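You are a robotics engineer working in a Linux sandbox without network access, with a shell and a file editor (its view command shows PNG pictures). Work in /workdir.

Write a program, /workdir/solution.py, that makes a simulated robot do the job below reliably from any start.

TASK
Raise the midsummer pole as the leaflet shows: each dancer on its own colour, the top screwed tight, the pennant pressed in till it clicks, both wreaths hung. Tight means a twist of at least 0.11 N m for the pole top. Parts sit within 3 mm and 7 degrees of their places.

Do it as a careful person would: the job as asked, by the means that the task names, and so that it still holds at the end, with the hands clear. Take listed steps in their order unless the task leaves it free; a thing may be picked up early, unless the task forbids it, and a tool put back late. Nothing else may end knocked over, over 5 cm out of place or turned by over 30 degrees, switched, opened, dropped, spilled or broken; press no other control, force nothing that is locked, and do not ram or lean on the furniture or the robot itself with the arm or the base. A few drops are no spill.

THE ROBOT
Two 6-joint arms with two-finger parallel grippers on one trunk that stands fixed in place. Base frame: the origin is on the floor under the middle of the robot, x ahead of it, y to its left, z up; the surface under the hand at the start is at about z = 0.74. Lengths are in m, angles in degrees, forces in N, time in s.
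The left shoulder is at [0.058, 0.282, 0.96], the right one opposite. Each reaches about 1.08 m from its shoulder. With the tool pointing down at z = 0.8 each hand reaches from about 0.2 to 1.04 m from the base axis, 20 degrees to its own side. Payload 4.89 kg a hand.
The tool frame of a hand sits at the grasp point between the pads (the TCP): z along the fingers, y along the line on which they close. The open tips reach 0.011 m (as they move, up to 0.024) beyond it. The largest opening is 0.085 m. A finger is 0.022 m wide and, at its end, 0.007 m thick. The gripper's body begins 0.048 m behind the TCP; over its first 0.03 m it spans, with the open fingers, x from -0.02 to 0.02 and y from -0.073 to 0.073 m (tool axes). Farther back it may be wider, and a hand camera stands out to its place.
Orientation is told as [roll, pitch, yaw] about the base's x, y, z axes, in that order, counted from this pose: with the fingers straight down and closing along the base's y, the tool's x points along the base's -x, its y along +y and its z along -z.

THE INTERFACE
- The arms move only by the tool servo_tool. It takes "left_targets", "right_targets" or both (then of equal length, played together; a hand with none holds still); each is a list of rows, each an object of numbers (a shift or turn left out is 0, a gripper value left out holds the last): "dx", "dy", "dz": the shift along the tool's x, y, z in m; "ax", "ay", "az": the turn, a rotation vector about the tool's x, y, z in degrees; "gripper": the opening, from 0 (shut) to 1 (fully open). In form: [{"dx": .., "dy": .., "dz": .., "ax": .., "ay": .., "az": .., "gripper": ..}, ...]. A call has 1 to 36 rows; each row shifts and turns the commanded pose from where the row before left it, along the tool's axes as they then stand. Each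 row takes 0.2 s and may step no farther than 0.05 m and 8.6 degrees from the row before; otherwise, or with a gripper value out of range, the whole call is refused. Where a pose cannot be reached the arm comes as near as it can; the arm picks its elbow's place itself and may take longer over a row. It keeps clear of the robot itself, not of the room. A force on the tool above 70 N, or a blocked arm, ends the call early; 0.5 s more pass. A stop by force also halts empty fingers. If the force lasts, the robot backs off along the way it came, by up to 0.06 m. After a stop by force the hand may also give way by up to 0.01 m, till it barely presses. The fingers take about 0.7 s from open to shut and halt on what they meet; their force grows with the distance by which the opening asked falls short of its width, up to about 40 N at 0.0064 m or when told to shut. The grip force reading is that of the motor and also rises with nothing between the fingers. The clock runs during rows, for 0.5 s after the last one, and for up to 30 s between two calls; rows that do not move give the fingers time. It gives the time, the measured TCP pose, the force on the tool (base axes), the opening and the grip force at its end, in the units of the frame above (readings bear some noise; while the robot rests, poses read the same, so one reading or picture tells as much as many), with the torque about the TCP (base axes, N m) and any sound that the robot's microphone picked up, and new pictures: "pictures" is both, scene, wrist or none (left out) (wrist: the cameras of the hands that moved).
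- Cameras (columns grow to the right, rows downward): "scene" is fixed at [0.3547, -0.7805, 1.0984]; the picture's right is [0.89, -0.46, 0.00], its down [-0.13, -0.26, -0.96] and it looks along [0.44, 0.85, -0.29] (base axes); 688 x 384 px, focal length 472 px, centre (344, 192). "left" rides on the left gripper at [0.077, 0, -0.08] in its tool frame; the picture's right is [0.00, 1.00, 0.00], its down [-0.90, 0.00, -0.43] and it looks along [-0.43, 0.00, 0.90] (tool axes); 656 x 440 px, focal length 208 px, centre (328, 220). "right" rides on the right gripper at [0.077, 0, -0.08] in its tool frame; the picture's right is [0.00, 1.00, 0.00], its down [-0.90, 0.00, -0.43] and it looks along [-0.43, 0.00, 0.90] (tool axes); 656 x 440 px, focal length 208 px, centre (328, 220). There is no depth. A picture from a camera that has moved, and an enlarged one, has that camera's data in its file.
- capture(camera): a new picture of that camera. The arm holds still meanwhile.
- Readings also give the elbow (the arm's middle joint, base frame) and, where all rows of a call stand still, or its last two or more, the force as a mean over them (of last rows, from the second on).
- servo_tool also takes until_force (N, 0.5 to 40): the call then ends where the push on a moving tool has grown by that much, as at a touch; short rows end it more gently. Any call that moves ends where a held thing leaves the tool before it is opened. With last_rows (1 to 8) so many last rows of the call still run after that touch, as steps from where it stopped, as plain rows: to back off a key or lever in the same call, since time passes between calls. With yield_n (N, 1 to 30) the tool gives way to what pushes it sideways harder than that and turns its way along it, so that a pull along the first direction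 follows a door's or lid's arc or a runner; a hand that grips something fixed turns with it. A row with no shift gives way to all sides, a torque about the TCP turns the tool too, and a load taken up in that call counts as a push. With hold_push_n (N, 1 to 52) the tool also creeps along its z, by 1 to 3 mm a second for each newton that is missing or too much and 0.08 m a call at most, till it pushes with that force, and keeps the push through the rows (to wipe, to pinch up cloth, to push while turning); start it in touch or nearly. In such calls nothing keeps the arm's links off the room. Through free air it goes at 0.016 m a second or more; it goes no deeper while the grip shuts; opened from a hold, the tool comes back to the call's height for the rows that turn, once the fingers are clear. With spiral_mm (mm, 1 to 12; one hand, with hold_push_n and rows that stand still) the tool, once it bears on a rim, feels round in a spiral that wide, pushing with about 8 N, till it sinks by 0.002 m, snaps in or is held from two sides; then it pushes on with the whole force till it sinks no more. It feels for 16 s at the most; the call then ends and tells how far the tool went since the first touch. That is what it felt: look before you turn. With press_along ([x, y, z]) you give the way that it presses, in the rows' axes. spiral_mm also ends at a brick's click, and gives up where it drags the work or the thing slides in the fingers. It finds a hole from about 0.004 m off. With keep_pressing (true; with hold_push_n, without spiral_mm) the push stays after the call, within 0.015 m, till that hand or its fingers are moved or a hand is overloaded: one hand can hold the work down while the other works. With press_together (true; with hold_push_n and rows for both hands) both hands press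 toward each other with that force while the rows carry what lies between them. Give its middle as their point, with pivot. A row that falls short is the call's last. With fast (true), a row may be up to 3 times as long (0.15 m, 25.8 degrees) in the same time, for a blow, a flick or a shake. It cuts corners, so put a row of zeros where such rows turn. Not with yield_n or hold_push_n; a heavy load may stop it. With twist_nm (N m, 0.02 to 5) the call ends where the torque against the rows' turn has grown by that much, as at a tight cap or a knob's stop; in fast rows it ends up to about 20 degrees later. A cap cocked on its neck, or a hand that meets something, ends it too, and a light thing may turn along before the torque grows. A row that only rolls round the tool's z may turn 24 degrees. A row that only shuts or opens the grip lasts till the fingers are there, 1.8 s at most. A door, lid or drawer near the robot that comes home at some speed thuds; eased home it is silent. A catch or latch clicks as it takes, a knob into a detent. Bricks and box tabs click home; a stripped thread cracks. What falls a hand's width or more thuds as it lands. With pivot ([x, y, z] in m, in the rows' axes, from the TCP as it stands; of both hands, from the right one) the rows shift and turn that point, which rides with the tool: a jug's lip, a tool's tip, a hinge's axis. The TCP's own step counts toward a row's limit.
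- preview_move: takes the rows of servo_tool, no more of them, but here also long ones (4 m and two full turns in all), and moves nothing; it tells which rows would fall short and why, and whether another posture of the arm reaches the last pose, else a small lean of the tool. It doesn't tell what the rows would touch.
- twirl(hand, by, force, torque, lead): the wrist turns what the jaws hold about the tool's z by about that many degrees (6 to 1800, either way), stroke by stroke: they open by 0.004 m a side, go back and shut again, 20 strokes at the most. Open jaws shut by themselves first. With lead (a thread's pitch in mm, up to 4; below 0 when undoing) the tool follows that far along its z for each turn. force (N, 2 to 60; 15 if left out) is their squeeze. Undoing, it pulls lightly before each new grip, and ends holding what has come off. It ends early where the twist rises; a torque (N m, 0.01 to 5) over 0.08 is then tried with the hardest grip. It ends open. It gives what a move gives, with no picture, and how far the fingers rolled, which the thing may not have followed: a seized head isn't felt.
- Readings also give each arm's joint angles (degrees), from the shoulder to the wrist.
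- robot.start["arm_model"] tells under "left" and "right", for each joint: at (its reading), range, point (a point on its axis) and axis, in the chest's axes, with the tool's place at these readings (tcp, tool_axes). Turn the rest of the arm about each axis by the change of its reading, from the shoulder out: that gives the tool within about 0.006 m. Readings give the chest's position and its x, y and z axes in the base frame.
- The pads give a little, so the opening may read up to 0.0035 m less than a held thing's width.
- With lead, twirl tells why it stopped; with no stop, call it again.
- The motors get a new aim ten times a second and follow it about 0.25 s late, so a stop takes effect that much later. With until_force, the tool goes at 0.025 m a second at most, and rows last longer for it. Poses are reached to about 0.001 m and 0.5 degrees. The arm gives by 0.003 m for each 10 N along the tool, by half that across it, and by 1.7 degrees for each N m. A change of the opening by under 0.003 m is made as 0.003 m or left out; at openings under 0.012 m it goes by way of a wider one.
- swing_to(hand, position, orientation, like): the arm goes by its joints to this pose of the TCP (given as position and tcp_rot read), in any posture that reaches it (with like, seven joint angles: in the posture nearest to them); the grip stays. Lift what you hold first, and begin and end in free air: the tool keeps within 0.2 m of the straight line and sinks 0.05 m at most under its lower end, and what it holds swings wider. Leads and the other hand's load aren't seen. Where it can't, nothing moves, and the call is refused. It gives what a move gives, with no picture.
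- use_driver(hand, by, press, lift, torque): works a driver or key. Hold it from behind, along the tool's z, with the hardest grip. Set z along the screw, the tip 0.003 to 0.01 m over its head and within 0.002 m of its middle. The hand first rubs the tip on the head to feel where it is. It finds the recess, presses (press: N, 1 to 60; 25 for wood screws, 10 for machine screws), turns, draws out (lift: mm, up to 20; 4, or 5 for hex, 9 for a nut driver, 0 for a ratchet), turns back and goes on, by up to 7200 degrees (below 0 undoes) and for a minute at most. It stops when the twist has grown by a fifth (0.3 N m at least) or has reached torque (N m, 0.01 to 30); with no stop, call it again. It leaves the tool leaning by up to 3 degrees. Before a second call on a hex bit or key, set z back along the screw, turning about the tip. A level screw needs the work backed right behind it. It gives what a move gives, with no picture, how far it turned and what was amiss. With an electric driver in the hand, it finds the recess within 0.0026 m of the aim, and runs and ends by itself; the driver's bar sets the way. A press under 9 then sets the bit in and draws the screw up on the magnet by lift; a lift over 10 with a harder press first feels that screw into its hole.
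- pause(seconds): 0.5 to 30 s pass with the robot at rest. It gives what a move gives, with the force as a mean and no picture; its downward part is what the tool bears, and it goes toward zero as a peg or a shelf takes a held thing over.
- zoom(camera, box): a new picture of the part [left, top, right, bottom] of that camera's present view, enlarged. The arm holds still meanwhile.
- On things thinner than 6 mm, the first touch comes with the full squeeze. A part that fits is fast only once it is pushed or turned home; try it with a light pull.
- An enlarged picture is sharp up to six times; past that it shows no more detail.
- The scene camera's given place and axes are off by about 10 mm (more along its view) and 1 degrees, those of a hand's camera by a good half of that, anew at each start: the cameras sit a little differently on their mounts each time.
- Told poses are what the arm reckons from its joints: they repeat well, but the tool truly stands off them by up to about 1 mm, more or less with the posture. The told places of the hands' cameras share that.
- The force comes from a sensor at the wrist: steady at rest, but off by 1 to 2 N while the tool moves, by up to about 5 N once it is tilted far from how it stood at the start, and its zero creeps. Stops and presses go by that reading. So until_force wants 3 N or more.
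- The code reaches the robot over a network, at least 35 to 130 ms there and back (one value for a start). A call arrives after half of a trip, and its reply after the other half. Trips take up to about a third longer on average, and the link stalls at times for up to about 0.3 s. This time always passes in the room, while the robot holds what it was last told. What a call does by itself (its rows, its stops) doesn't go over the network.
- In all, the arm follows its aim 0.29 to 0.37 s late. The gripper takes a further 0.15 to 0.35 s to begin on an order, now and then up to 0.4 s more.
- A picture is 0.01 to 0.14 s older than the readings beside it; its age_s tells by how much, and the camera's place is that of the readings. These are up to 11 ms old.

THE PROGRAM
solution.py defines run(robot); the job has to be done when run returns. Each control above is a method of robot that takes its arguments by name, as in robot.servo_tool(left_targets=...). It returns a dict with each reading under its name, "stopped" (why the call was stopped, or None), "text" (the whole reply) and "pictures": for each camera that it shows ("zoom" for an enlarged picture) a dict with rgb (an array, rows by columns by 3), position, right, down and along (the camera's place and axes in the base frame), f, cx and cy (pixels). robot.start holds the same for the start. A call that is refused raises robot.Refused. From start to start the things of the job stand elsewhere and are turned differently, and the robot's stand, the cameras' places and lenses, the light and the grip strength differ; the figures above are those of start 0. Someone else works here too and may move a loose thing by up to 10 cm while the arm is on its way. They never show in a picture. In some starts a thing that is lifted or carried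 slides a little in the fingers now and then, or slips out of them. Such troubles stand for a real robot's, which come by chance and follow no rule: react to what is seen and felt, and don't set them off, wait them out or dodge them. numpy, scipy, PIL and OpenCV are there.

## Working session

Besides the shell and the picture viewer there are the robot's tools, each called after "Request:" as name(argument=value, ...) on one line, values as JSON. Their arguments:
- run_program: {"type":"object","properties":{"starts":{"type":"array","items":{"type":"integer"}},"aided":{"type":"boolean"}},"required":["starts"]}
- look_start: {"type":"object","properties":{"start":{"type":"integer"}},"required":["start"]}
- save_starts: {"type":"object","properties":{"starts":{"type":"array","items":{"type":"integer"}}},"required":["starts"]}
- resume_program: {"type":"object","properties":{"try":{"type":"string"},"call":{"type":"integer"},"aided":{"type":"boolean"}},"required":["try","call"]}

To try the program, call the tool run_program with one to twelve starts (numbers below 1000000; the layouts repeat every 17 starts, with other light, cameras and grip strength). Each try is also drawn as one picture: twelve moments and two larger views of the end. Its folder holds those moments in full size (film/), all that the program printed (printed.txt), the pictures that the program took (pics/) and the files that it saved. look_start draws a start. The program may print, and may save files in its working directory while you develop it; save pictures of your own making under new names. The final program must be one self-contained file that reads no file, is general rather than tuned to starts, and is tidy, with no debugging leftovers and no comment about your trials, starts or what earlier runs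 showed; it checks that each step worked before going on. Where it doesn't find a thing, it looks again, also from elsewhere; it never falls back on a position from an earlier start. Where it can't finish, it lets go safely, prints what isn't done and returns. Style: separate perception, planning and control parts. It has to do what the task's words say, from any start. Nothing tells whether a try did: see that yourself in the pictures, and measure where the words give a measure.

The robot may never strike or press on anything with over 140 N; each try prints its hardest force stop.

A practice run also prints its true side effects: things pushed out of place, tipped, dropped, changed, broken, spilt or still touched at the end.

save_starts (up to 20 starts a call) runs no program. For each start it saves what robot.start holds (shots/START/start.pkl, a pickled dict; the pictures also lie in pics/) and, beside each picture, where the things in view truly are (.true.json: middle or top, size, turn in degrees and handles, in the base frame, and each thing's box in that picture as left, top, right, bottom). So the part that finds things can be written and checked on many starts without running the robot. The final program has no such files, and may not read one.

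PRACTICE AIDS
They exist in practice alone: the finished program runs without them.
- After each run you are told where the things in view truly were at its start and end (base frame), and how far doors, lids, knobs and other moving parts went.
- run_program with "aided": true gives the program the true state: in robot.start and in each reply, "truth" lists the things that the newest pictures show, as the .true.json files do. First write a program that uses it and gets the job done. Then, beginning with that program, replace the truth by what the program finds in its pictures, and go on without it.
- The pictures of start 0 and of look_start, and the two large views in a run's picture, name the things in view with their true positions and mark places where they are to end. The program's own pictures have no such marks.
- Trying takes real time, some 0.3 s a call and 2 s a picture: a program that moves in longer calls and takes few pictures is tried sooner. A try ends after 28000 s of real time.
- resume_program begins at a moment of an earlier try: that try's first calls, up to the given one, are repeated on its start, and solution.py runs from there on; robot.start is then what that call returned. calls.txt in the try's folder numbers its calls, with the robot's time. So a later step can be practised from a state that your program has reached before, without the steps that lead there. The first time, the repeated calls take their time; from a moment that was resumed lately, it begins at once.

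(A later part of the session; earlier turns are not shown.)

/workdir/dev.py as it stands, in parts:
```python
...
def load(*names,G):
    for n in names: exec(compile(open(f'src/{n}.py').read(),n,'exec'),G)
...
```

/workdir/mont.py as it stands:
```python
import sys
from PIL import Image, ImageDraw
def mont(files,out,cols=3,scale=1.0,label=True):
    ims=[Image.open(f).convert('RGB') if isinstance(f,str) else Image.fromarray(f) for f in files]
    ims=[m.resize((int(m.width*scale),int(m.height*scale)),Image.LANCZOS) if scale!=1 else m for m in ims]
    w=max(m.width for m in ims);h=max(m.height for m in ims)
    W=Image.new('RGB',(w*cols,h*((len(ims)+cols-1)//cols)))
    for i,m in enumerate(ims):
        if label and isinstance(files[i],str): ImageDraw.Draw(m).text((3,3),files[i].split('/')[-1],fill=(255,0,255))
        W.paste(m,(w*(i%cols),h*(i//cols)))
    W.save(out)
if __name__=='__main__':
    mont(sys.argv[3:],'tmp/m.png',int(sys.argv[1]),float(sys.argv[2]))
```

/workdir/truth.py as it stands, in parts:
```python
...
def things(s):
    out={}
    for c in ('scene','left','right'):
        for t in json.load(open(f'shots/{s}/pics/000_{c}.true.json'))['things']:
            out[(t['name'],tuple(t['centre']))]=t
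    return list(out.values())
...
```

```bash
cd /workdir && cat src/d_vision.py kin.py dev.py truth.py
```

```text
# =============================================================================
# PERCEPTION: pictures, colours, and the fitting of models to pictures
# =============================================================================
# Each paint as (log red/green, log blue/green, log brightness) against the table top, and its spread.
SHADES = np.array([
    [(-0.45, -0.30, -0.70), (0.13, 0.17, 0.55)],    # green
    [(-0.55, -0.25, -1.00), (0.16, 0.20, 0.55)],    # leaf
    [(0.09, -0.15, -0.10), (0.07, 0.12, 0.35)],     # wood
    [(0.22, -0.85, -0.35), (0.16, 0.38, 0.55)],     # brass
    [(-0.20, -0.10, -2.10), (0.35, 0.35, 0.55)],    # dark
    [(0.20, -0.10, -0.10), (0.09, 0.13, 0.35)],     # skin
    [(1.10, 0.00, -0.65), (0.30, 0.25, 0.45)],      # red
    [(-0.60, 0.68, -0.70), (0.25, 0.20, 0.45)],     # blue
    [(0.17, -1.10, -0.20), (0.12, 0.38, 0.35)],     # yellow
    [(0.33, 0.78, -0.65), (0.18, 0.22, 0.45)],      # purple
    [(-0.03, 0.07, 0.00), (0.06, 0.08, 0.32)],      # white
    [(0.42, -0.35, -0.50), (0.13, 0.20, 0.45)],     # brown
    [(0.00, 0.00, -9.00), (0.10, 0.10, 0.10)],      # hidden
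])


def shade_of(rgb):
    """Colours that are already divided by the table's colour, as shades."""
    logs = np.log(np.maximum(rgb, 0) + 0.04)
    bright = np.log(np.maximum(rgb.mean(axis=-1), 0) + 0.04)
    return np.stack([logs[..., 0] - logs[..., 1], logs[..., 2] - logs[..., 1], bright], axis=-1)


def likeness(shade, paint):
    """From 0 to 1: how well a shade goes with a paint (an index, or an array of them)."""
    miss = ((shade - SHADES[paint, 0]) / SHADES[paint, 1]) ** 2
    return np.exp(-0.5 * np.maximum(miss.sum(axis=-1) - 2.0, 0))


class View:
    """A picture with the pose of the camera that took it."""

    def __init__(self, picture, camera, table_colour):
        self.rgb = np.asarray(picture["rgb"], np.float32)[..., :3] / np.asarray(table_colour, np.float32)
        self.f = picture["f"]
        self.middle = np.array([picture["cx"], picture["cy"]])
        self.size = np.array(self.rgb.shape[1::-1])
        self.camera = camera
        self.screens = []           # (model, pose) of things that may hide what is sought
        self.blurred = {}

    @property
    def eye(self):
        return self.camera[:3, 3]

    def project(self, points):
        """Pixels and depths of points in the base frame."""
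        local = (np.asarray(points) - self.eye) @ self.camera[:3, :3]
        return self.f * local[..., :2] / np.maximum(local[..., 2:], 1e-3) + self.middle, local[..., 2]

    def rays(self, pixels):
        flat = (np.asarray(pixels, float) - self.middle) / self.f
        return np.concatenate([flat, np.ones_like(flat[..., :1])], axis=-1) @ self.camera[:3, :3].T

    def on_level(self, pixels, height):
        """Where the rays through pixels meet a level plane."""
        rays = self.rays(pixels)
        return self.eye + rays * ((height - self.eye[2]) / np.minimum(rays[..., 2:], -1e-3))

    def within(self, pixels, margin=1.0):
        return ((pixels > margin) & (pixels < self.size - margin)).all(axis=-1)

    def colours(self, pixels, blur=0.0):
        blur = round(blur * 2) / 2
        if blur not in self.blurred:
            self.blurred[blur] = cv2.GaussianBlur(self.rgb, (0, 0), blur) if blur else self.rgb
        image = self.blurred[blur]
        spot = np.clip(pixels - 0.5, 0, self.size - 1.001)
        col, row = spot[..., 0].astype(int), spot[..., 1].astype(int)
        u, v = (spot[..., 0] - col)[..., None], (spot[..., 1] - row)[..., None]
        return ((image[row, col] * (1 - u) + image[row, col + 1] * u) * (1 - v)
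                + (image[row + 1, col] * (1 - u) + image[row + 1, col + 1] * u) * v)


def cast(view, things, pixels):
    """Depth and paint of the nearest of the posed models at each pixel (inf and -1 where there is none)."""
    depths, paints = np.full(len(pixels), np.inf), np.full(len(pixels), -1)
    for model, frame in things:
        spots, depth = view.project(apply(frame, model.points))
        facing = ((apply(inverse(frame), view.eye) - model.middles) * model.normals).sum(axis=1) > 0
        shown = np.flatnonzero(facing & (depth[model.faces] > 0.004).all(axis=1))
        corners = spots[model.faces[shown]]
        low, high = corners.min(axis=1), corners.max(axis=1)
        u, v = pixels[:, :1], pixels[:, 1:]
        pixel, face = np.nonzero((u >= low[:, 0]) & (u <= high[:, 0]) & (v >= low[:, 1]) & (v <= high[:, 1]))
        to = corners[face] - pixels[pixel, None]
        ahead, behind = np.roll(to, -1, axis=1), np.roll(to, 1, axis=1)
        shares = ahead[..., 0] * behind[..., 1] - ahead[..., 1] * behind[..., 0]
        total = shares.sum(axis=1, keepdims=True)
        shares = shares / np.where(np.abs(total) < 1e-9, np.nan, total)
        hit = (shares >= -1e-6).all(axis=1)
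        pixel, face = pixel[hit], shown[face[hit]]
        found = 1 / (shares[hit] / depth[model.faces[face]]).sum(axis=1)
        nearer = np.flatnonzero(found < depths[pixel])
        nearer = nearer[np.argsort(-found[nearer])]
        depths[pixel[nearer]], paints[pixel[nearer]] = found[nearer], model.paints[face[nearer]]
    return depths, paints


def outline(view, model, frame, count=260):
    """Visible points on the model's outlines and colour borders.

    Gives the points (model frame), their pixels, the outward normals there and the paints within and without."""
    facing = ((apply(inverse(frame), view.eye) - model.middles) * model.normals).sum(axis=1) > 0
    one, other = model.edge_faces.T
    border = facing[one] & facing[other] & ((model.paints[one] != model.paints[other]) | (one == other))
    edges = np.flatnonzero((facing[one] != facing[other]) | border)
    ends = model.points[model.edges[edges]]
    spots, _ = view.project(apply(frame, ends))
    along = spots[:, 1] - spots[:, 0]
    lengths = np.linalg.norm(along, axis=1) * view.within(spots, -0.5 * view.size.max()).any(axis=1) + 1e-9
    count = int(np.clip(lengths.sum() / 2, 1, count))
    marks = (np.arange(count) + 0.5) / count * lengths.sum()
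    which = np.searchsorted(np.cumsum(lengths), marks)
    share = 1 - (np.cumsum(lengths)[which] - marks) / lengths[which]
    points = ends[which, 0] + share[:, None] * (ends[which, 1] - ends[which, 0])
    pixels, depths = view.project(apply(frame, points))
    normals = along[which, ::-1] * [1, -1] / lengths[which, None]
    step = 0.00035 * view.f / np.maximum(depths, 0.01)[:, None] * normals
    hits, paints = cast(view, [(model, frame)], np.vstack([pixels - step, pixels + step]))
    hits, paints = hits.reshape(2, -1), paints.reshape(2, -1)
    flip = np.abs(hits[1] - depths) < np.abs(hits[0] - depths)
    normals[flip] *= -1
    inner, outer = np.where(flip, paints[::-1], paints)
    good = (inner != outer) & (inner >= 0) & (hits.min(axis=0) > depths - 0.004) & view.within(pixels, 3)
    good &= (inner != PAINT["hidden"]) & (outer != PAINT["hidden"]) & (depths > 0.02)
    if view.screens:
        around = np.vstack([pixels + 0.0015 * view.f / np.maximum(depths, 0.01)[:, None] * way
                            for way in ((1, 0), (-1, 0), (0, 1), (0, -1))])
        good &= cast(view, view.screens, around)[0].reshape(4, -1).min(axis=0) > depths + 0.004
    return points[good], pixels[good], normals[good], inner[good], outer[good]


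def find_edges(view, pixels, normals, inner, outer, reach):
    """Seeks, along each normal, the step between the two paints. Gives offsets (px) and their merits."""
    stride = max(0.5, reach / 12)
    side = 5 if stride < 0.75 else 3
    count = int(np.ceil(reach / stride)) + side
    offsets = np.arange(-count, count + 1) * stride
    spots = pixels[:, None] + offsets[None, :, None] * normals[:, None]
    tangents = (normals[:, ::-1] * [1, -1])[:, None] * max(1.0, stride)
    profile = sum(view.colours(spots + way * tangents, 0.5 * stride if stride > 1 else 0) for way in (-1, 0, 1)) / 3
    windows = np.lib.stride_tricks.sliding_window_view(profile, 2 * side + 1, axis=1)
    before, after = windows[..., :side // 2 + 1].mean(axis=-1), windows[..., -(side // 2 + 1):].mean(axis=-1)
    shade_in, shade_out = shade_of(before), shade_of(after)
    contrast = np.linalg.norm((shade_in - shade_out) * [2.5, 2.5, 1.0], axis=-1)
    across = unit_rows(before - after)
    slope = ((windows[..., side - 1] - windows[..., side + 1]) * across).sum(axis=-1)
    merit = likeness(shade_in, inner[:, None]) * (1.3 - likeness(shade_out, inner[:, None]))
    merit *= np.where(outer[:, None] < 0, 1.0, likeness(shade_out, outer[:, None]))
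    merit *= contrast / (contrast + 0.35) * view.within(spots[:, side:-side])
    centres = offsets[side:-side]
    sharp = np.sqrt(np.clip(slope / np.maximum(np.linalg.norm(before - after, axis=-1), 0.08), 0, 1))
    best = np.argmax(merit * sharp * np.exp(-0.5 * (centres / reach) ** 2), axis=1)
    rows = np.arange(len(best))
    fall = -np.diff(np.einsum("nck,nc->nk", windows[rows, best], across[rows, best]), axis=1)
    fall = np.maximum(fall - 0.3 * fall.max(axis=1, keepdims=True), 0) + 1e-9
    fine = (fall * (np.arange(2 * side) - side + 0.5)).sum(axis=1) / fall.sum(axis=1) * stride
    return centres[best] + fine, merit[rows, best]


def unit_rows(vectors):
    return vectors / np.maximum(np.linalg.norm(vectors, axis=-1, keepdims=True), 1e-9)


def match(view, model, frame, reach):
    """Model points, the edge pixels found for them within reach (m), normals and merits."""
    points, pixels, normals, inner, outer = outline(view, model, frame)
    if not len(points):
        return points, pixels, normals, np.zeros(0)
    scale = view.f / max(view.project(apply(frame, points))[1].mean(), 0.02)
    offsets, merits = find_edges(view, pixels, normals, inner, outer, max(1.5, reach * scale))
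    return points, pixels + offsets[:, None] * normals, normals, np.where(merits > 0.08, merits, 0)


class Fit:
    """A model's pose, with the share of its outline that was found in place and the share of right colours."""

    def __init__(self, frame, support, colour):
        self.frame, self.support, self.colour = frame, support, colour
        self.score = support * colour


def fit(views, model, frame, spread, reaches=(0.006, 0.003, 0.0015, 0.0008, 0.0005), axes=np.eye(3), pivot=None):
    """Fits the model's pose to the views.

    spread says how far the pose may be off: three shifts (m) and three turns (degrees) along axes, about pivot."""
    pivot = apply(frame, model.centre) if pivot is None else pivot
    spread = np.maximum(np.array(spread, float) * np.repeat([1, np.pi / 180], 3), 1e-7)
    change, now, support = np.zeros(6), frame, 0.0
    for reach in reaches:
        matches = [(view, *match(view, model, now, reach)) for view in views]
        if sum(np.count_nonzero(found[-1]) for found in matches) < 8:
            return Fit(now, 0.0, 0.0)
        for _ in range(4):
            slopes, misses, merits, slack = [], [], [], []
            for view, points, edges, normals, merit in matches:
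                world = apply(now, points)
                pixels, depths = view.project(world)
                pull = np.c_[normals, -(normals * (pixels - view.middle)).sum(axis=1) / view.f] @ view.camera[:3, :3].T
                slopes.append(np.c_[pull @ axes, np.cross(world - pivot - axes @ change[:3], pull) @ axes])
                misses.append(((edges - pixels) * normals).sum(axis=1) * depths / view.f)
                merits.append(merit)
                slack.append(np.maximum(0.4 * reach, 0.5 * depths / view.f))
            slopes, misses, merits, slack = map(np.concatenate, (slopes, misses, merits, slack))
            weights = merits / (1 + (misses / slack) ** 2) ** 2 / (2 * slack) ** 2
            normal = slopes.T @ (slopes * weights[:, None]) + np.diag(spread ** -2)
            change += np.linalg.solve(normal, slopes.T @ (weights * misses) - change / spread ** 2)
            now = shifted(turned(frame, turn(np.degrees(axes @ change[3:])), pivot), axes @ change[:3])
        support = np.mean((merits > 0) & (np.abs(misses) < np.maximum(1.6 * slack, 0.0004)))
    return Fit(now, float(support), colour_share(views, model, now))


def colour_share(views, model, frame):
    """How well the colours agree over the model's visible surface, each paint counting nearly alike."""
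    paints, shares = [], []
    for view in views:
        pixels, depths = view.project(apply(frame, model.spots))
        toward = unit_rows(apply(inverse(frame), view.eye) - model.spots)
        shown = np.flatnonzero(((toward * model.normals[model.spot_faces]).sum(axis=1) > 0.3) & view.within(pixels))
        shown = shown[cast(view, [(model, frame)] + view.screens, pixels[shown])[0] > depths[shown] - 0.0002]
        paints.append(model.paints[model.spot_faces[shown]])
        shares.append(likeness(shade_of(view.colours(pixels[shown])), paints[-1]))
    paints, shares = np.concatenate(paints), np.concatenate(shares)
    paints, shares = paints[paints != PAINT["hidden"]], shares[paints != PAINT["hidden"]]
    return float(np.average(shares, weights=np.bincount(paints)[paints] ** -0.5)) if len(paints) else 0.0

import numpy as np
from scipy.spatial.transform import Rotation as Rot
DOWN=np.diag([-1.,1.,-1.])
UP=np.array([0,0,1.])
def ik(h,p,R):
    s=1 if h=='left' else -1
    B=np.array([0.06,0.42*s,0.96]); t=R[:,2]; d=p-0.242*t-B
    rho=np.hypot(*d[:2]); psi=np.arctan2(d[1],d[0])-np.arcsin(-s*0.134/rho)
    f=np.array([np.cos(psi),np.sin(psi),0]); n=np.array([-f[1],f[0],0])
    al=np.arcsin(t@n); t0=(t-np.sin(al)*n)/np.cos(al); w=np.cross(t0,n)
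    th=np.arctan2(-w[2],w@f); u=d@f-0.1*(w@f); v=d[2]-0.1*w[2]
    a,b=0.425,0.392; c=(u*u+v*v-a*a-b*b)/(2*a*b)
    if abs(c)>1: return None
    q4=np.arccos(c); q2=np.arctan2(u,v)-np.arctan2(b*np.sin(q4),a+b*c)
    y0=np.cos(al)*n-np.sin(al)*t0; y=R[:,1]
    be=np.arctan2(np.cross(y0,y)@t,y0@y)
    return np.degrees([-s*psi,q2,q4,q2+q4-th,np.pi/2+s*al,-s*be])
import pickle,numpy as np,cv2
from PIL import Image
from mont import mont
np.set_printoptions(precision=2,suppress=True,linewidth=160)
def load(*names,G):
    for n in names: exec(compile(open(f'src/{n}.py').read(),n,'exec'),G)
def told(q):
    from scipy.spatial.transform import Rotation
    T=np.eye(4); T[:3,:3]=Rotation.from_matrix(np.array([q['right'],q['down'],q['along']]).T).as_matrix(); T[:3,3]=q['position']; return T
def overlay(G,view,things,scale=1,crop=None,reach=None):
    img=np.clip(view.rgb*np.array([190,178,155]),0,255).astype(np.uint8)
    img=cv2.resize(img,None,fx=scale,fy=scale,interpolation=cv2.INTER_CUBIC)
    allp=[]
    for m,T in things:
        pts,px,n,a,b=G['outline'](view,m,T,1500); allp.append(px)
        for u in px*scale: 
            if 0<=u[1]<img.shape[0] and 0<=u[0]<img.shape[1]: img[int(u[1]),int(u[0])]=(255,0,255)
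        if reach:
            _,e,_,me=G['match'](view,m,T,reach)
            for u in (e*scale)[me>0]: cv2.circle(img,(int(u[0]),int(u[1])),1,(0,255,255),-1)
    if crop:
        c=np.vstack(allp); 
        if len(c):
            c=(c.min(0)+c.max(0))/2*scale
            x0=int(np.clip(c[0]-crop[0]/2,0,max(0,img.shape[1]-crop[0]))); y0=int(np.clip(c[1]-crop[1]/2,0,max(0,img.shape[0]-crop[1]))); img=img[y0:y0+crop[1],x0:x0+crop[0]]
    return img
def shapefit(G,build,P,free,groups,reaches=(.004,.002,.001,.0006,.0005),prior=None,verbose=True):
    """groups: list of [views, frame, spread]; P dict of params"""
    P=dict(P); P0=dict(P)
    for reach in reaches:
        M=build(**P); D=[(build(**{**P,k:P[k]+0.01}).points-M.points)/0.01 for k in free]
        A=M.points[M.edges[:,0]];B=M.points[M.edges[:,1]]
        n=len(free)+6*len(groups); H=np.zeros((n,n)); g=np.zeros(n); allm=[]
        for gi,(views,T,spread) in enumerate(groups):
            piv=G['apply'](T,M.centre)
            for v in views:
                pts,e,nn,me=G['match'](v,M,T,reach)
                if not len(pts): continue
                d=B-A; t=np.clip(((pts[:,None]-A)*d).sum(-1)/np.maximum((d*d).sum(-1),1e-16),0,1)
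                k=np.linalg.norm(A+t[...,None]*d-pts[:,None],axis=-1).argmin(1); t=t[np.arange(len(k)),k][:,None]
                w=G['apply'](T,pts); px,dep=v.project(w)
                pull=np.c_[nn,-(nn*(px-v.middle)).sum(1)/v.f]@v.camera[:3,:3].T
                J=np.zeros((len(pts),n))
                for i,Dk in enumerate(D): J[:,i]=(((Dk[M.edges[k,0]]*(1-t)+Dk[M.edges[k,1]]*t)@T[:3,:3].T)*pull).sum(1)
                o=len(free)+6*gi; J[:,o:o+3]=pull; J[:,o+3:o+6]=np.cross(w-piv,pull)
                r=((e-px)*nn).sum(1)*dep/v.f; s=np.maximum(.5*reach,.5*dep/v.f)
                W=me/(1+(r/s)**2)**2/(2*s)**2; H+=J.T@(J*W[:,None]); g+=J.T@(W*r); allm.append(r[me>0])
            o=len(free)+6*gi
            H[o:o+6,o:o+6]+=np.diag(np.maximum(np.array(spread)*np.repeat([1,np.pi/180],3),1e-7)**-2.)
        H[:len(free),:len(free)]+=np.eye(len(free))/(prior or 2)**2
        x=np.linalg.solve(H,g)
        for i,k in enumerate(free): P[k]+=x[i]
        for gi,gr in enumerate(groups):
            c=x[len(free)+6*gi:][:6]; gr[1]=G['shifted'](G['turned'](gr[1],G['turn'](np.degrees(c[3:])),G['apply'](gr[1],M.centre)),c[:3])
    sd=np.sqrt(np.diag(np.linalg.inv(H)))
    if verbose: print(' '.join(f'{k}={P[k]:.2f}(±{sd[i]:.2f})' for i,k in enumerate(free)),'| med abs res mm',round(np.median(np.abs(np.concatenate(allm)))*1e3,3))
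    return P
import json,glob,pickle
def things(s):
    out={}
    for c in ('scene','left','right'):
        for t in json.load(open(f'shots/{s}/pics/000_{c}.true.json'))['things']:
            out[(t['name'],tuple(t['centre']))]=t
    return list(out.values())
if __name__=='__main__':
    for s in range(17):
        d=pickle.load(open(f'shots/{s}/start.pkl','rb'))
        print('==',s,d['left_position'],d['right_position'],d['chest position'],d['pictures']['scene']['position'],d['pictures']['scene']['f'],d['pictures']['left']['f'])
        for t in sorted(things(s),key=lambda t:t['name']):
            print('  ',t['name'],t['centre'],t['size'],t['yaw'],t['tilt'],t['foot_top_z'], {k:v for k,v in t.items() if k not in ('name','centre','size','yaw','tilt','foot_top_z','box')} or '')
```

```bash
cd /workdir && cat xlib.py xsee.py x1.py xb.sh lv.py mont.py; python3 truth.py | head -80
```

```text
import numpy as np, pickle, json
from scipy.spatial.transform import Rotation as Rot
DOWN=np.diag([-1.,1.,-1.])
def rpy(r,p,y): return Rot.from_euler('xyz',[r,p,y],degrees=True).as_matrix()@DOWN
def unit(v): v=np.asarray(v,float); return v/np.linalg.norm(v)
class X:
    def __init__(s,robot):
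        s.r=robot; s.last=robot.start; s.log=[]
    def pose(s,h):
        return np.array(s.last[h+'_position']), rpy(*s.last[h+'_tcp_rot'])
    def rows(s,h,p,R,step=0.04,turn=8,grip=None):
        p0,R0=s.pose(h); p=np.asarray(p,float)
        if R is None: R=R0
        rv=Rot.from_matrix(R0.T@R).as_rotvec()
        n=int(max(1,np.ceil(np.linalg.norm(p-p0)/step),np.ceil(np.degrees(np.linalg.norm(rv))/turn)))
        out=[]
        for i in range(n):
            Ri=R0@Rot.from_rotvec(rv*i/n).as_matrix()
            d=Ri.T@(p-p0)/n; a=np.degrees(rv)/n
            row=dict(dx=d[0],dy=d[1],dz=d[2],ax=a[0],ay=a[1],az=a[2])
            row={k:float(v) for k,v in row.items()}
            if grip is not None: row['gripper']=float(grip)
            out.append(row)
        return out
    def servo(s,h,rows,**k):
        for i in range(0,len(rows),36):
            s.last=s.r.servo_tool(**{h+'_targets':rows[i:i+36]},**k)
            if s.last['stopped']: break
        return s.last
    def go(s,h,p,R=None,step=0.04,grip=None,**k):
        r=s.servo(h,s.rows(h,p,R,step,grip=grip),**k)
        q,Q=s.pose(h)
        print('go',h,np.round(p,4),'err mm',np.round((q-p)*1e3,1),'deg',None if R is None else np.round(np.degrees(Rot.from_matrix(Q@R.T).as_rotvec()),1),'F',r[h+'_wrist_force'],'t',r['time'])
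        return r
    def grip(s,h,w):
        r=s.servo(h,[dict(gripper=float(w/0.085))]); return r
    def keep(s,name,pic,h):
        s.log.append(dict(name=name,pic=pic,h=h,pose=s.pose(h) if h!='scene' else None,state={k:v for k,v in s.last.items() if k not in('pictures','text')}))
        return pic
    def cap(s,h,name=''):
        r=s.r.capture(camera=h); s.lastpic=r['pictures'][h]; s.truth=r.get('truth')
        return s.keep(name,r['pictures'][h],h)
    def cam(s,h):
        p,R=s.pose(h)
        M=np.array([[0,1,0],[-.9035,0,-.4285],[-.4285,0,.9035]]).T
        return p+R@[0.076,0,-0.08],R@M
    def zoom(s,h,P,z=6,name=''):
        if h=='scene':
            q=s.r.start['pictures']['scene'] if 'scene' in s.r.start['pictures'] else s.r.capture(camera='scene')['pictures']['scene']
            c,C=q['position'],np.array([q['right'],q['down'],q['along']]).T; f=q['f']; W,H=688,384
        else:
            c,C=s.cam(h); f=207.5; W,H=656,440
        v=C.T@(np.asarray(P)-c); u=f*v[:2]/v[2]+[W/2,H/2]
        w,hh=W/z/2,H/z/2
        u=np.clip(u,[w,hh],[W-w,H-hh])
        r=s.r.zoom(camera=h,box=[float(u[0]-w),float(u[1]-hh),float(u[0]+w),float(u[1]+hh)])
        return s.keep(name,r['pictures']['zoom'],h)
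    def save(s,f='log.pkl'): pickle.dump(s.log,open(f,'wb'))
def tip(w): return (np.sqrt(57**2-(w*500-5)**2)-32.5)*1e-3
def lev(a): return np.array([np.cos(np.radians(a)),np.sin(np.radians(a)),0])
UP=np.array([0,0,1.])
def fine(x,h,p,R,n=2):
    for i in range(n):
        x.servo(h,x.rows(h,p,R))
    q,Q=x.pose(h); print(' fine',np.round((q-p)*1e3,1),np.round(np.degrees(Rot.from_matrix(Q@R.T).as_rotvec()),1))
def say(x,h,tag=''):
    r=x.last; print(tag,r[h+'_position'],r[h+'_tcp_rot'],'F',r[h+'_wrist_force'],'M',r[h+'_moment'],'w',r[h+'_opening'],r[h+'_gripper_force'],'|',[l[:170] for l in r['text'].split('\n') if not l.startswith(('left_','right_','time','chest','left joints','right joints'))])
class XX(X_):
    NOM=pose([.0765,0,-.08],Rotation.from_matrix(np.array([[0,1,0],[-.9032,0,-.4292],[-.4292,0,.9032]]).T).as_matrix())
    MT={'right':NOM@pose(np.array([.46,-1.35,5.06])*MM,turn([.42,.16,.11])),'left':NOM@pose(np.array([-2.26,6.2,4.94])*MM,turn([-.5,.39,.13]))}
    TC={'right':[160,146,122],'left':[199,171,141]}
    def T(s,h): return pose(*s.pose(h))
    def view(s,h,P,z,name=''):
        v=View(s.zoom(h,P,z,name),s.T(h)@s.MT[h],s.TC[h]); v.screens=[(fingers_model(s.last[h+'_opening']),s.T(h))]; return v
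    def see(s,h,M,T,spread,z,name=''):
        r=fit([s.view(h,apply(T,M.centre),z,name)],M,T,spread); print(' see',name,np.round(r.frame[:3,3]*1e3,1),np.round(turn_vector(r.frame[:3,:3]@T[:3,:3].T),1),round(r.support,2),round(r.colour,2)); return r.frame
    def to(s,h,T,**k): return s.servo(h,s.rows(h,T[:3,3],T[:3,:3],k.pop('step',.04),grip=k.pop('grip',None)),**k)
    def fine(s,h,T,n=2):
        for i in range(n): s.to(h,T)
        print(' fine',np.round((s.T(h)-T)[:3,3]*1e3,1),np.round(turn_vector(s.T(h)[:3,:3]@T[:3,:3].T),1))
def run(robot):
    x=XX(robot); h='right'; tot=152
    def s(t):
        r=x.last; print(t,tot,'z%.4f'%r[h+'_position'][2],'F',r[h+'_wrist_force'],'Mz',r[h+'_moment'][2],r.get('right_mean moment',''),[l[:60] for l in r['text'].split('\n') if not l.startswith(('left_','right_','time','chest','left joints','right joints'))] or '')
    R=tool_axes(-24,70); P=np.array([.7878,.0429,.86]); G=pose(P-R[:,2]*.012,R)
    x.to('left',pose([.6,.2,.92],R),grip=.6); x.to('left',shifted(G,-R[:,2]*.06)); x.fine('left',G); x.grip('left',0); say(x,'left','hold')
    def back():
        z=x.T(h)[2,3]; x.servo(h,[dict(gripper=.034/.085)])
        q=x.last['right_joint angles'][6]; n=int((q+160)/23); x.servo(h,[dict(az=-23.)]*n)
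        x.to(h,pose([.7878,.0429,z],rpy(0,0,x.last[h+'_tcp_rot'][2]))); x.grip(h,0)
    done=False
    for k in range(6):
        back()
        for i in range(2):
            y=x.last[h+'_tcp_rot'][2]
            x.servo(h,[dict(az=10.)]*15,hold_push_n=2,twist_nm=.06); tot+=round(wrap(y-x.last[h+'_tcp_rot'][2])); s('turn')
            if x.last['stopped']: done=True; break
        if done: break
    for i in range(16):
        if x.last['right_joint angles'][6]>160: back()
        y=x.last[h+'_tcp_rot'][2]
        x.servo(h,[dict(az=2. if i<10 else 6.)]*3+[{}]*2); tot+=round(wrap(y-x.last[h+'_tcp_rot'][2])); s('fine')
    say(x,'left')
#!/bin/bash
(sed 's/^class X:/class X_:/' xlib.py; cat src/a_geometry.py src/b_mesh.py src/c_parts.py src/d_vision.py xsee.py $1) > solution.py
import pickle,sys,re
from mont import mont
from PIL import Image,ImageDraw
import numpy as np
L=pickle.load(open(sys.argv[1]+'/log.pkl','rb'))
ims=[]
for e in L:
    if re.search(sys.argv[2],e['name']):
        m=Image.fromarray(e['pic']['rgb']); ImageDraw.Draw(m).text((3,3),e['name'],fill=(255,0,255)); ims.append(np.array(m))
mont(ims,'tmp/m.png',int(sys.argv[3]) if len(sys.argv)>3 else 3,float(sys.argv[4]) if len(sys.argv)>4 else 1)
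import sys
from PIL import Image, ImageDraw
def mont(files,out,cols=3,scale=1.0,label=True):
    ims=[Image.open(f).convert('RGB') if isinstance(f,str) else Image.fromarray(f) for f in files]
    ims=[m.resize((int(m.width*scale),int(m.height*scale)),Image.LANCZOS) if scale!=1 else m for m in ims]
    w=max(m.width for m in ims);h=max(m.height for m in ims)
    W=Image.new('RGB',(w*cols,h*((len(ims)+cols-1)//cols)))
    for i,m in enumerate(ims):
        if label and isinstance(files[i],str): ImageDraw.Draw(m).text((3,3),files[i].split('/')[-1],fill=(255,0,255))
        W.paste(m,(w*(i%cols),h*(i//cols)))
    W.save(out)
if __name__=='__main__':
    mont(sys.argv[3:],'tmp/m.png',int(sys.argv[1]),float(sys.argv[2]))
== 0 [0.6533, 0.2778, 1.0138] [0.6583, -0.3082, 1.0154] [0.0, -0.0001, 0.9601] [ 0.3547 -0.7805  1.0984] 472.5 207.5
   address label [0.785, 0.62, 0.815] [0.076, 0.114, 0.0] -90.0 0 [0.814, 0.816] 
   crossbar [0.714, -0.315, 0.746] [0.17, 0.02, 0.012] 142.0 0 [0.74, 0.752] 
   flower wreath [0.731, 0.396, 0.747] [0.06, 0.018, 0.074] 165.0 86 [0.736, 0.759] 
   flower wreath [0.826, 0.226, 0.747] [0.06, 0.018, 0.074] 134.0 86 [0.736, 0.759] 
   garlanded pole [0.81, -0.29, 0.842] [0.021, 0.021, 0.191] -90.0 0 [0.747, 0.938] 
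   label feeder [0.811, 0.62, 0.777] [0.12, 0.118, 0.075] -90.0 0 [0.74, 0.815] 
   leaflet [1.02, -0.125, 0.873] [0.42, 0.193, 0.265] -82.0 0 [0.74, 1.005] 
   maypole foot [0.788, 0.043, 0.756] [0.15, 0.15, 0.032] 178.0 0 [0.74, 0.772] 
   peg dancer [0.921, 0.183, 0.766] [0.024, 0.024, 0.052] -146.0 0 [0.74, 0.792] 
   peg dancer [0.676, -0.112, 0.766] [0.024, 0.024, 0.052] -149.0 0 [0.74, 0.792] 
   peg dancer [0.662, -0.025, 0.766] [0.024, 0.024, 0.052] -141.0 0 [0.74, 0.792] 
   peg dancer [0.651, 0.175, 0.766] [0.024, 0.024, 0.052] -129.0 0 [0.74, 0.792] 
   peg dancer [0.813, 0.467, 0.766] [0.024, 0.024, 0.052] 96.0 0 [0.74, 0.792] 
   pennant [0.835, -0.206, 0.777] [0.055, 0.006, 0.063] 10.0 2 [0.744, 0.809] 
   pole top [0.804, -0.08, 0.752] [0.026, 0.026, 0.055] -138.0 94 [0.738, 0.767] 
== 1 [0.5478, 0.4101, 1.0354] [0.5533, -0.0911, 1.0323] [-0.0, -0.0001, 0.9601] [0.6222 0.9923 1.407 ] 349.6 207.5
   address label [0.785, 0.72, 0.815] [0.076, 0.114, 0.0] -90.0 0 [0.814, 0.816] 
   crossbar [0.715, 0.009, 0.746] [0.17, 0.02, 0.012] -119.0 0 [0.74, 0.752] 
   flower wreath [0.678, 0.613, 0.747] [0.06, 0.018, 0.074] -170.0 86 [0.736, 0.759] 
   flower wreath [0.862, 0.589, 0.747] [0.06, 0.018, 0.074] -54.0 86 [0.736, 0.759] 
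   garlanded pole [0.81, -0.19, 0.842] [0.021, 0.021, 0.191] -90.0 0 [0.747, 0.938] 
   maypole foot [0.885, 0.141, 0.756] [0.15, 0.15, 0.032] -146.0 0 [0.74, 0.772] 
   peg dancer [0.714, 0.183, 0.766] [0.024, 0.024, 0.052] 116.0 0 [0.74, 0.792] 
   peg dancer [0.714, 0.329, 0.766] [0.024, 0.024, 0.052] 60.0 0 [0.74, 0.792] 
   peg dancer [0.888, 0.303, 0.766] [0.024, 0.024, 0.052] -59.0 0 [0.74, 0.792] 
   peg dancer [0.655, 0.361, 0.766] [0.024, 0.024, 0.052] 90.0 0 [0.74, 0.792] 
   peg dancer [0.787, 0.396, 0.766] [0.024, 0.024, 0.052] -56.0 0 [0.74, 0.792] 
   pennant [0.835, -0.106, 0.777] [0.055, 0.006, 0.063] 10.0 2 [0.744, 0.809] 
   pole top [0.912, -0.022, 0.752] [0.026, 0.026, 0.055] 149.0 94 [0.738, 0.767] 
== 2 [0.5585, 0.2586, 1.0487] [0.6255, -0.1546, 1.0659] [0.0, -0.0001, 0.96] [ 0.8099 -0.6768  1.4597] 472.2 207.5
   crossbar [0.708, -0.186, 0.746] [0.17, 0.02, 0.012] -53.0 0 [0.74, 0.752] 
   flower wreath [0.668, 0.392, 0.747] [0.06, 0.018, 0.074] 33.0 86 [0.736, 0.759] 
   flower wreath [0.793, 0.337, 0.747] [0.06, 0.018, 0.074] -115.0 86 [0.736, 0.759] 
   garlanded pole [0.81, -0.24, 0.842] [0.021, 0.021, 0.191] -90.0 0 [0.747, 0.938] 
   maypole foot [0.881, 0.104, 0.756] [0.15, 0.15, 0.032] 149.0 0 [0.74, 0.772] 
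   peg dancer [0.917, 0.302, 0.766] [0.024, 0.024, 0.052] 43.0 0 [0.74, 0.792] 
   peg dancer [0.665, 0.475, 0.766] [0.024, 0.024, 0.052] -153.0 0 [0.74, 0.792] 
   peg dancer [0.764, 0.244, 0.766] [0.024, 0.024, 0.052] 74.0 0 [0.74, 0.792] 
   peg dancer [0.877, 0.38, 0.766] [0.024, 0.024, 0.052] -81.0 0 [0.74, 0.792] 
   peg dancer [0.714, 0.253, 0.766] [0.024, 0.024, 0.052] -20.0 0 [0.74, 0.792] 
   pennant [0.835, -0.156, 0.777] [0.055, 0.006, 0.063] 10.0 2 [0.744, 0.809] 
   pole top [0.669, 0.065, 0.752] [0.026, 0.026, 0.055] 2.0 94 [0.738, 0.767] 
== 3 [0.617, 0.3451, 1.0502] [0.5757, -0.2565, 1.0712] [-0.0001, 0.0001, 0.96] [ 0.5939 -0.7156  1.3321] 522.0 207.5
   address label [0.785, 0.62, 0.815] [0.076, 0.114, 0.0] -90.0 0 [0.814, 0.816] 
   crossbar [0.732, -0.065, 0.746] [0.17, 0.02, 0.012] 96.0 0 [0.74, 0.752] 
   flower wreath [0.81, 0.203, 0.747] [0.06, 0.018, 0.074] 4.0 86 [0.736, 0.759] 
   flower wreath [0.665, 0.23, 0.747] [0.06, 0.018, 0.074] -101.0 86 [0.736, 0.759] 
   garlanded pole [0.81, -0.29, 0.842] [0.021, 0.021, 0.191] -90.0 0 [0.747, 0.938] 
   label feeder [0.811, 0.62, 0.777] [0.12, 0.118, 0.075] -90.0 0 [0.74, 0.815] 
   maypole foot [0.869, -0.044, 0.756] [0.15, 0.15, 0.032] 123.0 0 [0.74, 0.772] 
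   peg dancer [0.984, 0.206, 0.766] [0.024, 0.024, 0.052] 156.0 0 [0.74, 0.792] 
   peg dancer [0.663, -0.055, 0.766] [0.024, 0.024, 0.052] -124.0 0 [0.74, 0.792] 
   peg dancer [0.898, 0.237, 0.766] [0.024, 0.024, 0.052] 164.0 0 [0.74, 0.792] 
   peg dancer [0.873, 0.106, 0.766] [0.024, 0.024, 0.052] -130.0 0 [0.74, 0.792] 
   peg dancer [0.986, 0.143, 0.766] [0.024, 0.024, 0.052] 175.0 0 [0.74, 0.792] 
   pennant [0.835, -0.206, 0.777] [0.055, 0.006, 0.063] 10.0 2 [0.744, 0.809] 
   pole top [0.923, -0.278, 0.752] [0.026, 0.026, 0.055] -20.0 94 [0.738, 0.767] 
== 4 [0.5747, 0.1974, 1.0822] [0.6031, -0.3669, 1.0712] [-0.0002, -0.0001, 0.96] [ 5.7560e-01 -1.1000e-03  1.8219e+00] 413.9 207.5
   crossbar [0.697, -0.255, 0.746] [0.17, 0.02, 0.012] -97.0 0 [0.74, 0.752] 
   flower wreath [0.965, 0.239, 0.747] [0.06, 0.018, 0.074] -94.0 86 [0.736, 0.759] 
   flower wreath [0.67, 0.008, 0.747] [0.06, 0.018, 0.074] -94.0 86 [0.736, 0.759] 
   garlanded pole [0.81, -0.34, 0.842] [0.021, 0.021, 0.191] -90.0 0 [0.747, 0.938] 
   maypole foot [0.9, -0.036, 0.756] [0.15, 0.15, 0.032] 128.0 0 [0.74, 0.772] 
   peg dancer [0.792, -0.198, 0.766] [0.024, 0.024, 0.052] 117.0 0 [0.74, 0.792] 
   peg dancer [0.813, 0.112, 0.766] [0.024, 0.024, 0.052] -83.0 0 [0.74, 0.792] 
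   peg dancer [0.75, 0.003, 0.766] [0.024, 0.024, 0.052] 134.0 0 [0.74, 0.792] 
   peg dancer [0.726, -0.13, 0.766] [0.024, 0.024, 0.052] 4.0 0 [0.74, 0.792] 
   peg dancer [0.791, 0.213, 0.766] [0.024, 0.024, 0.052] -37.0 0 [0.74, 0.792] 
   pennant [0.835, -0.256, 0.777] [0.055, 0.006, 0.063] 10.0 2 [0.744, 0.809] 
   pole top [0.877, -0.377, 0.752] [0.026, 0.026, 0.055] 46.0 94 [0.738, 0.767] 
== 5 [0.6148, 0.2738, 1.0246] [0.6184, -0.212, 1.0654] [0.0001, -0.0001, 0.9601] [0.4994 0.2983 1.8131] 403.3 207.5
   address label [0.785, 0.62, 0.815] [0.076, 0.114, 0.0] -90.0 0 [0.814, 0.816] 
   crossbar [0.81, -0.389, 0.746] [0.17, 0.02, 0.012] -14.0 0 [0.74, 0.752] 
   flower wreath [0.762, 0.502, 0.747] [0.06, 0.018, 0.074] -100.0 86 [0.736, 0.759] 
   flower wreath [0.832, -0.036, 0.747] [0.06, 0.018, 0.074] 178.0 86 [0.736, 0.759] 
   garlanded pole [0.81, -0.29, 0.842] [0.021, 0.021, 0.191] -90.0 0 [0.747, 0.938] 
   maypole foot [0.721, 0.093, 0.756] [0.15, 0.15, 0.032] -88.0 0 [0.74, 0.772] 
   peg dancer [0.945, 0.422, 0.766] [0.024, 0.024, 0.052] -80.0 0 [0.74, 0.792] 
   peg dancer [0.939, 0.34, 0.766] [0.024, 0.024, 0.052] -169.0 0 [0.74, 0.792] Traceback (most recent call last):
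  File "/workdir/truth.py", line 11, in <module>
    print('==',s,d['left_position'],d['right_position'],d['chest position'],d['pictures']['scene']['position'],d['pictures']['scene']['f'],d['pictures']['left']['f'])
    ~~~~~^^^^^^^^^^^^^^^^^^^^^^^^^^^^^^^^^^^^^^^^^^^^^^^^^^^^^^^^^^^^^^^^^^^^^^^^^^^^^^^^^^^^^^^^^^^^^^^^^^^^^^^^^^^^^^^^^^^^^^^^^^^^^^^^^^^^^^^^^^^^^^^^^^^^^^^^^^^^^
BrokenPipeError: [Errno 32] Broken pipe
```

View /workdir/start0/pics/000_scene.png

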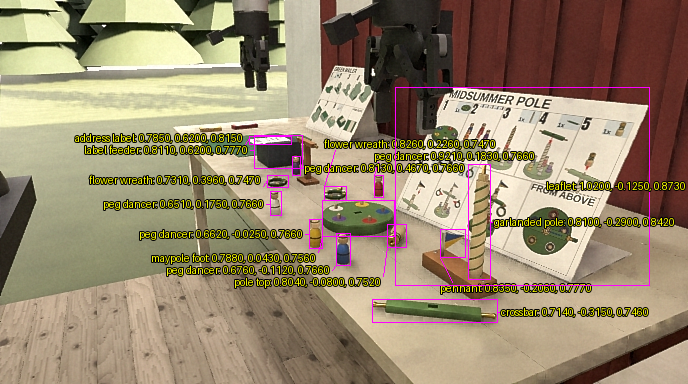

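```bash
cd /workdir && python3 - <<'E'
import pickle,glob
for r in ['002','003','004']:
    try:
        L=pickle.load(open(glob.glob(f'runs/{r}*/log.pkl')[0],'rb')); print(r,[e['name'] for e in L])
    except Exception as e: print(r,e)
E
python3 - <<'E'
from truth import things
import numpy as np
for s in range(17):
    T=things(s)
    g=lambda n:[(round(t['centre'][0],2),round(t['centre'][1],2),int(t['yaw'])) for t in T if t['name']==n]
    print(s,'F',g('maypole foot'),'P',g('garlanded pole')[0][1] if g('garlanded pole') else None,'L',g('leaflet'),'B',g('crossbar'),'T',g('pole top'),'W',g('flower wreath'),'D',[d[:2] for d in g('peg dancer')], set(t['name'] for t in T)-{'maypole foot','garlanded pole','leaflet','crossbar','pole top','flower wreath','peg dancer','pennant','address label'})
E
```

```text
002 list index out of range
003 ['foot0', 'footz0', 'footzz0', 'foot1', 'footz1', 'foot2', 'footz2', 'foot3', 'footz3', 'footzz3', 'foot4', 'footz4', 'foot5', 'footz5', 'foot6', 'footz6', 'foot7', 'footz7']
004 ['foot0_0', 'foot1_0', 'foot2_0', 'foot3_0', 'foot4_0', 'foot5_0', 'foot6_0', 'top0_0', 'top1_0', 'top2_0', 'top3_0', 'bar0_0', 'bar0_1', 'bar1_0', 'bar1_1', 'pole0_0', 'pole0_1', 'pole0_2', 'pole1_0', 'pole1_1', 'pole1_2', 'pen0_0', 'pen1_0', 'foot0_0', 'foot1_0', 'foot2_0', 'foot3_0', 'foot4_0', 'foot5_0', 'dancer0_0', 'dancer1_0', 'dancer2_0', 'wreath0_0', 'wreath1_0', 'wreath2_0', 'wreath3_0', 'hand0', 'hand1', 'hand2', 'shut', 'handw0.024', 'handw0.05', 'handw0.085', 'hand3']
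0 F [(0.79, 0.04, 178)] P -0.29 L [(1.02, -0.12, -82)] B [(0.71, -0.32, 142)] T [(0.8, -0.08, -138)] W [(0.73, 0.4, 165), (0.83, 0.23, 134)] D [(0.92, 0.18), (0.68, -0.11), (0.66, -0.03), (0.65, 0.17), (0.81, 0.47)] {'label feeder'}
1 F [(0.89, 0.14, -146)] P -0.19 L [] B [(0.71, 0.01, -119)] T [(0.91, -0.02, 149)] W [(0.68, 0.61, -170), (0.86, 0.59, -54)] D [(0.71, 0.18), (0.71, 0.33), (0.89, 0.3), (0.66, 0.36), (0.79, 0.4)] set()
2 F [(0.88, 0.1, 149)] P -0.24 L [] B [(0.71, -0.19, -53)] T [(0.67, 0.07, 2)] W [(0.67, 0.39, 33), (0.79, 0.34, -115)] D [(0.92, 0.3), (0.67, 0.47), (0.76, 0.24), (0.88, 0.38), (0.71, 0.25)] set()
3 F [(0.87, -0.04, 123)] P -0.29 L [] B [(0.73, -0.07, 96)] T [(0.92, -0.28, -20)] W [(0.81, 0.2, 4), (0.67, 0.23, -101)] D [(0.98, 0.21), (0.66, -0.06), (0.9, 0.24), (0.87, 0.11), (0.99, 0.14)] {'label feeder'}
4 F [(0.9, -0.04, 128)] P -0.34 L [] B [(0.7, -0.26, -97)] T [(0.88, -0.38, 46)] W [(0.96, 0.24, -94), (0.67, 0.01, -94)] D [(0.79, -0.2), (0.81, 0.11), (0.75, 0.0), (0.73, -0.13), (0.79, 0.21)] set()
5 F [(0.72, 0.09, -88)] P -0.29 L [] B [(0.81, -0.39, -14)] T [(0.69, -0.2, 10)] W [(0.76, 0.5, -100), (0.83, -0.04, 178)] D [(0.94, 0.42), (0.94, 0.34), (1.01, 0.25), (0.93, 0.23), (0.87, 0.17)] set()
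6 F [(0.9, 0.02, 21)] P -0.19 L [] B [(0.78, 0.17, 162)] T [(0.88, -0.22, 56)] W [(0.66, 0.27, 122), (0.96, 0.26, 169)] D [(0.67, -0.03), (0.65, 0.19), (0.87, 0.46), (0.77, 0.27), (0.68, 0.36)] set()
7 F [(0.88, 0.06, -38)] P -0.29 L [] B [(0.68, -0.19, -46)] T [(0.97, -0.26, 88)] W [(0.94, 0.38, 25), (0.88, 0.21, 96)] D [(0.95, 0.22), (0.68, 0.26), (0.68, 0.07), (0.8, 0.29), (0.83, -0.1)] set()
8 F [(0.73, -0.01, -19)] P -0.29 L [] B [(0.72, -0.26, 97)] T [(0.91, -0.07, 19)] W [(0.85, 0.41, 152), (0.73, 0.35, 116)] D [(0.71, 0.16), (0.98, -0.03), (0.87, 0.32), (0.88, 0.12), (1.02, 0.32)] set()
9 F [(0.82, 0.03, 135)] P -0.19 L [] B [(0.66, 0.01, -100)] T [(0.72, -0.15, 168)] W [(0.93, 0.29, 178), (0.75, 0.28, -25)] D [(0.9, 0.46), (0.74, 0.42), (0.89, 0.18), (0.68, 0.38), (0.67, 0.19)] set()
10 F [(0.86, 0.01, 18)] P -0.29 L [] B [(0.81, -0.13, 173)] T [(0.67, -0.08, -171)] W [(0.9, 0.33, -2), (0.69, 0.12, 122)] D [(0.86, 0.16), (0.83, 0.27), (0.78, 0.13), (0.69, 0.31), (0.76, 0.31)] {'label feeder'}
11 F [(0.79, 0.08, 175)] P -0.24 L [] B [(0.89, -0.07, -10)] T [(0.95, -0.16, 109)] W [(0.99, 0.44, -58), (0.83, 0.27, -103)] D [(0.72, 0.3), (0.66, 0.18), (0.72, 0.21), (0.65, 0.47), (0.75, 0.35)] set()
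12 F [(0.88, 0.05, 145)] P -0.19 L [] B [(0.67, -0.18, -104)] T [(0.95, -0.29, -176)] W [(0.81, 0.58, -61), (0.71, 0.11, 115)] D [(0.78, 0.25), (0.69, 0.01), (0.64, 0.2), (0.84, 0.27), (0.82, 0.2)] set()
13 F [(0.71, 0.06, -176)] P -0.29 L [] B [(0.86, -0.13, 11)] T [(0.7, -0.38, -136)] W [(0.85, 0.21, 116), (0.93, 0.36, -125)] D [(0.67, 0.32), (0.84, 0.29), (0.74, 0.25), (0.66, 0.17), (0.84, 0.06)] set()
14 F [(0.84, -0.11, -2)] P -0.39 L [] B [(0.65, -0.33, 86)] T [(0.74, -0.27, -73)] W [(0.71, 0.13, 105), (0.87, 0.39, 57)] D [(0.9, 0.19), (1.04, 0.0), (0.73, 0.26), (0.75, 0.31), (0.68, -0.04)] set()
15 F [(0.9, -0.05, -167)] P -0.29 L [] B [(0.97, -0.29, -97)] T [(0.72, -0.34, 83)] W [(0.98, 0.14, -18), (0.79, 0.48, 167)] D [(0.66, -0.1), (0.78, -0.11), (0.8, 0.14), (0.9, 0.39), (0.67, 0.2)] {'label feeder'}
16 F [(0.83, -0.13, -16)] P -0.34 L [] B [(0.71, -0.18, -91)] T [(0.89, -0.35, 176)] W [(0.82, 0.2, 156), (0.99, 0.32, 173)] D [(0.65, -0.14), (0.84, 0.02), (0.76, 0.07), (0.79, 0.4), (0.93, 0.02)] set()
```

```bash
cd /workdir && ls runs/002_start0/pics runs/003_start0/pics | head -60; python3 mont.py 4 0.62 $(for i in $(seq 0 15); do echo shots/$i/pics/000_scene.png; done)
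```

```text
runs/002_start0/pics:
000_left.json
000_left.png
000_right.json
000_right.png
000_scene.json
000_scene.png
001_zoom.json
001_zoom.png
002_zoom.json
002_zoom.png
003_zoom.json
003_zoom.png
004_zoom.json
004_zoom.png
005_zoom.json
005_zoom.png
006_zoom.json
006_zoom.png
007_zoom.json
007_zoom.png
008_zoom.json
008_zoom.png
009_zoom.json
009_zoom.png

runs/003_start0/pics:
000_left.json
000_left.png
000_right.json
000_right.png
000_scene.json
000_scene.png
005_right.json
005_right.png
006_zoom.json
006_zoom.png
007_zoom.json
007_zoom.png
009_right.json
009_right.png
010_zoom.json
010_zoom.png
013_right.json
013_right.png
014_zoom.json
014_zoom.png
016_right.json
016_right.png
017_zoom.json
017_zoom.png
018_zoom.json
018_zoom.png
020_right.json
020_right.png
021_zoom.json
021_zoom.png
024_right.json
024_right.png
025_zoom.json
```

View /workdir/tmp/m.png

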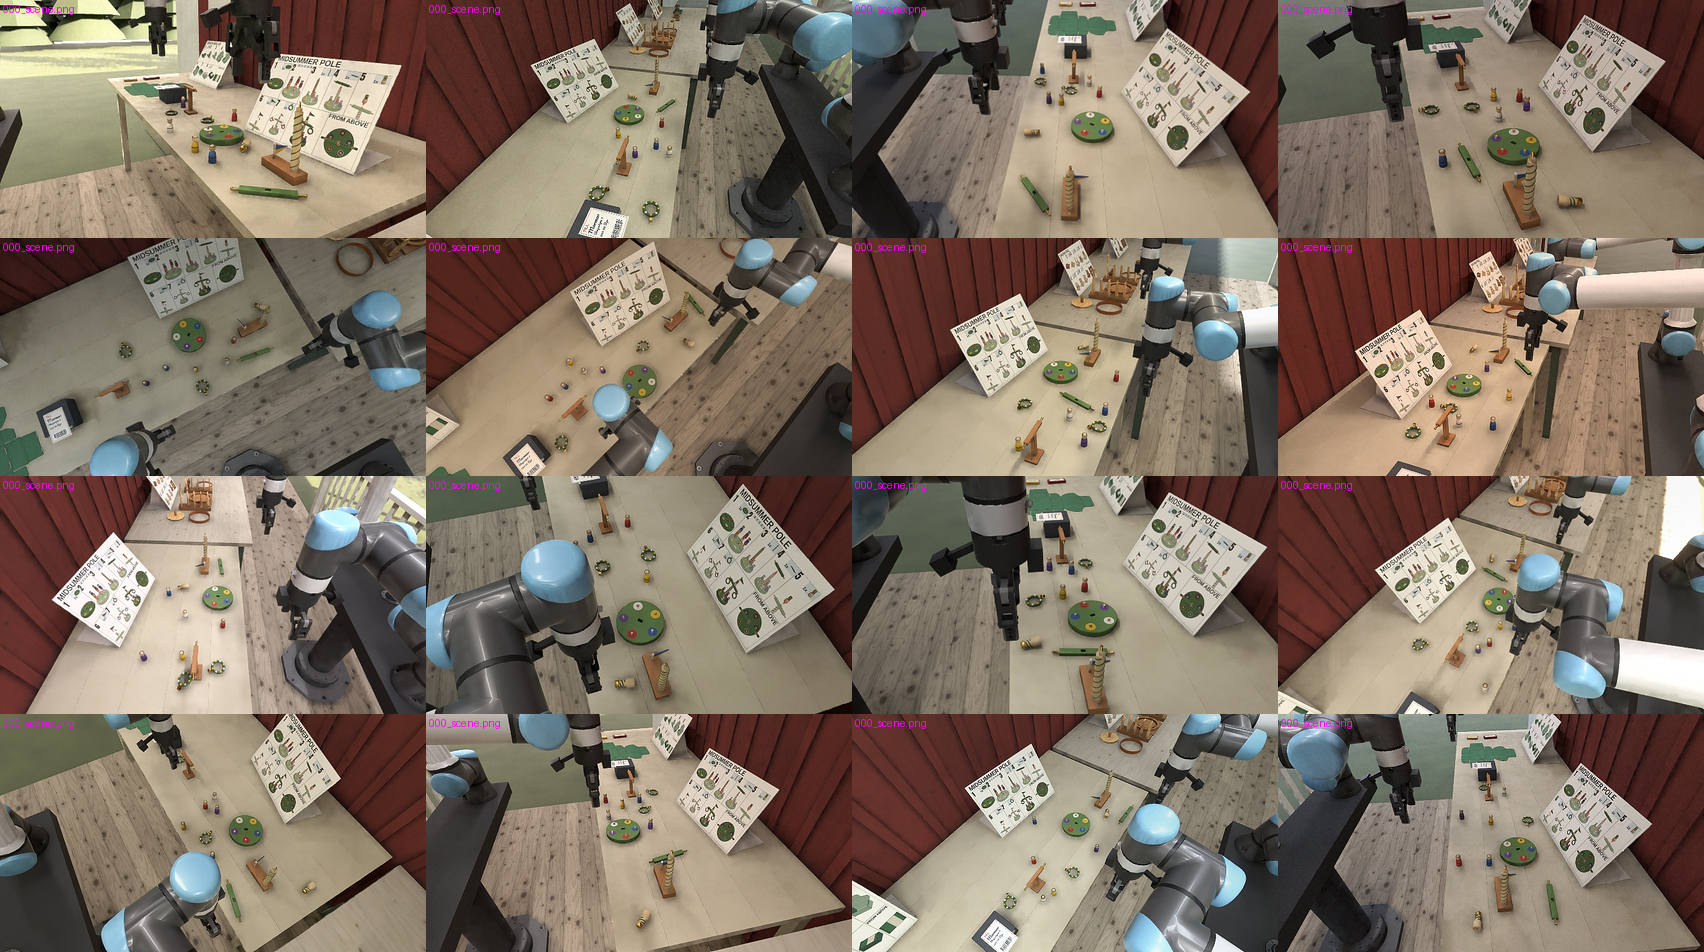

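```bash
cd /workdir && python3 mont.py 3 0.9 runs/002_start0/pics/00[1-9]_zoom.png
```

```text
(no output)
```

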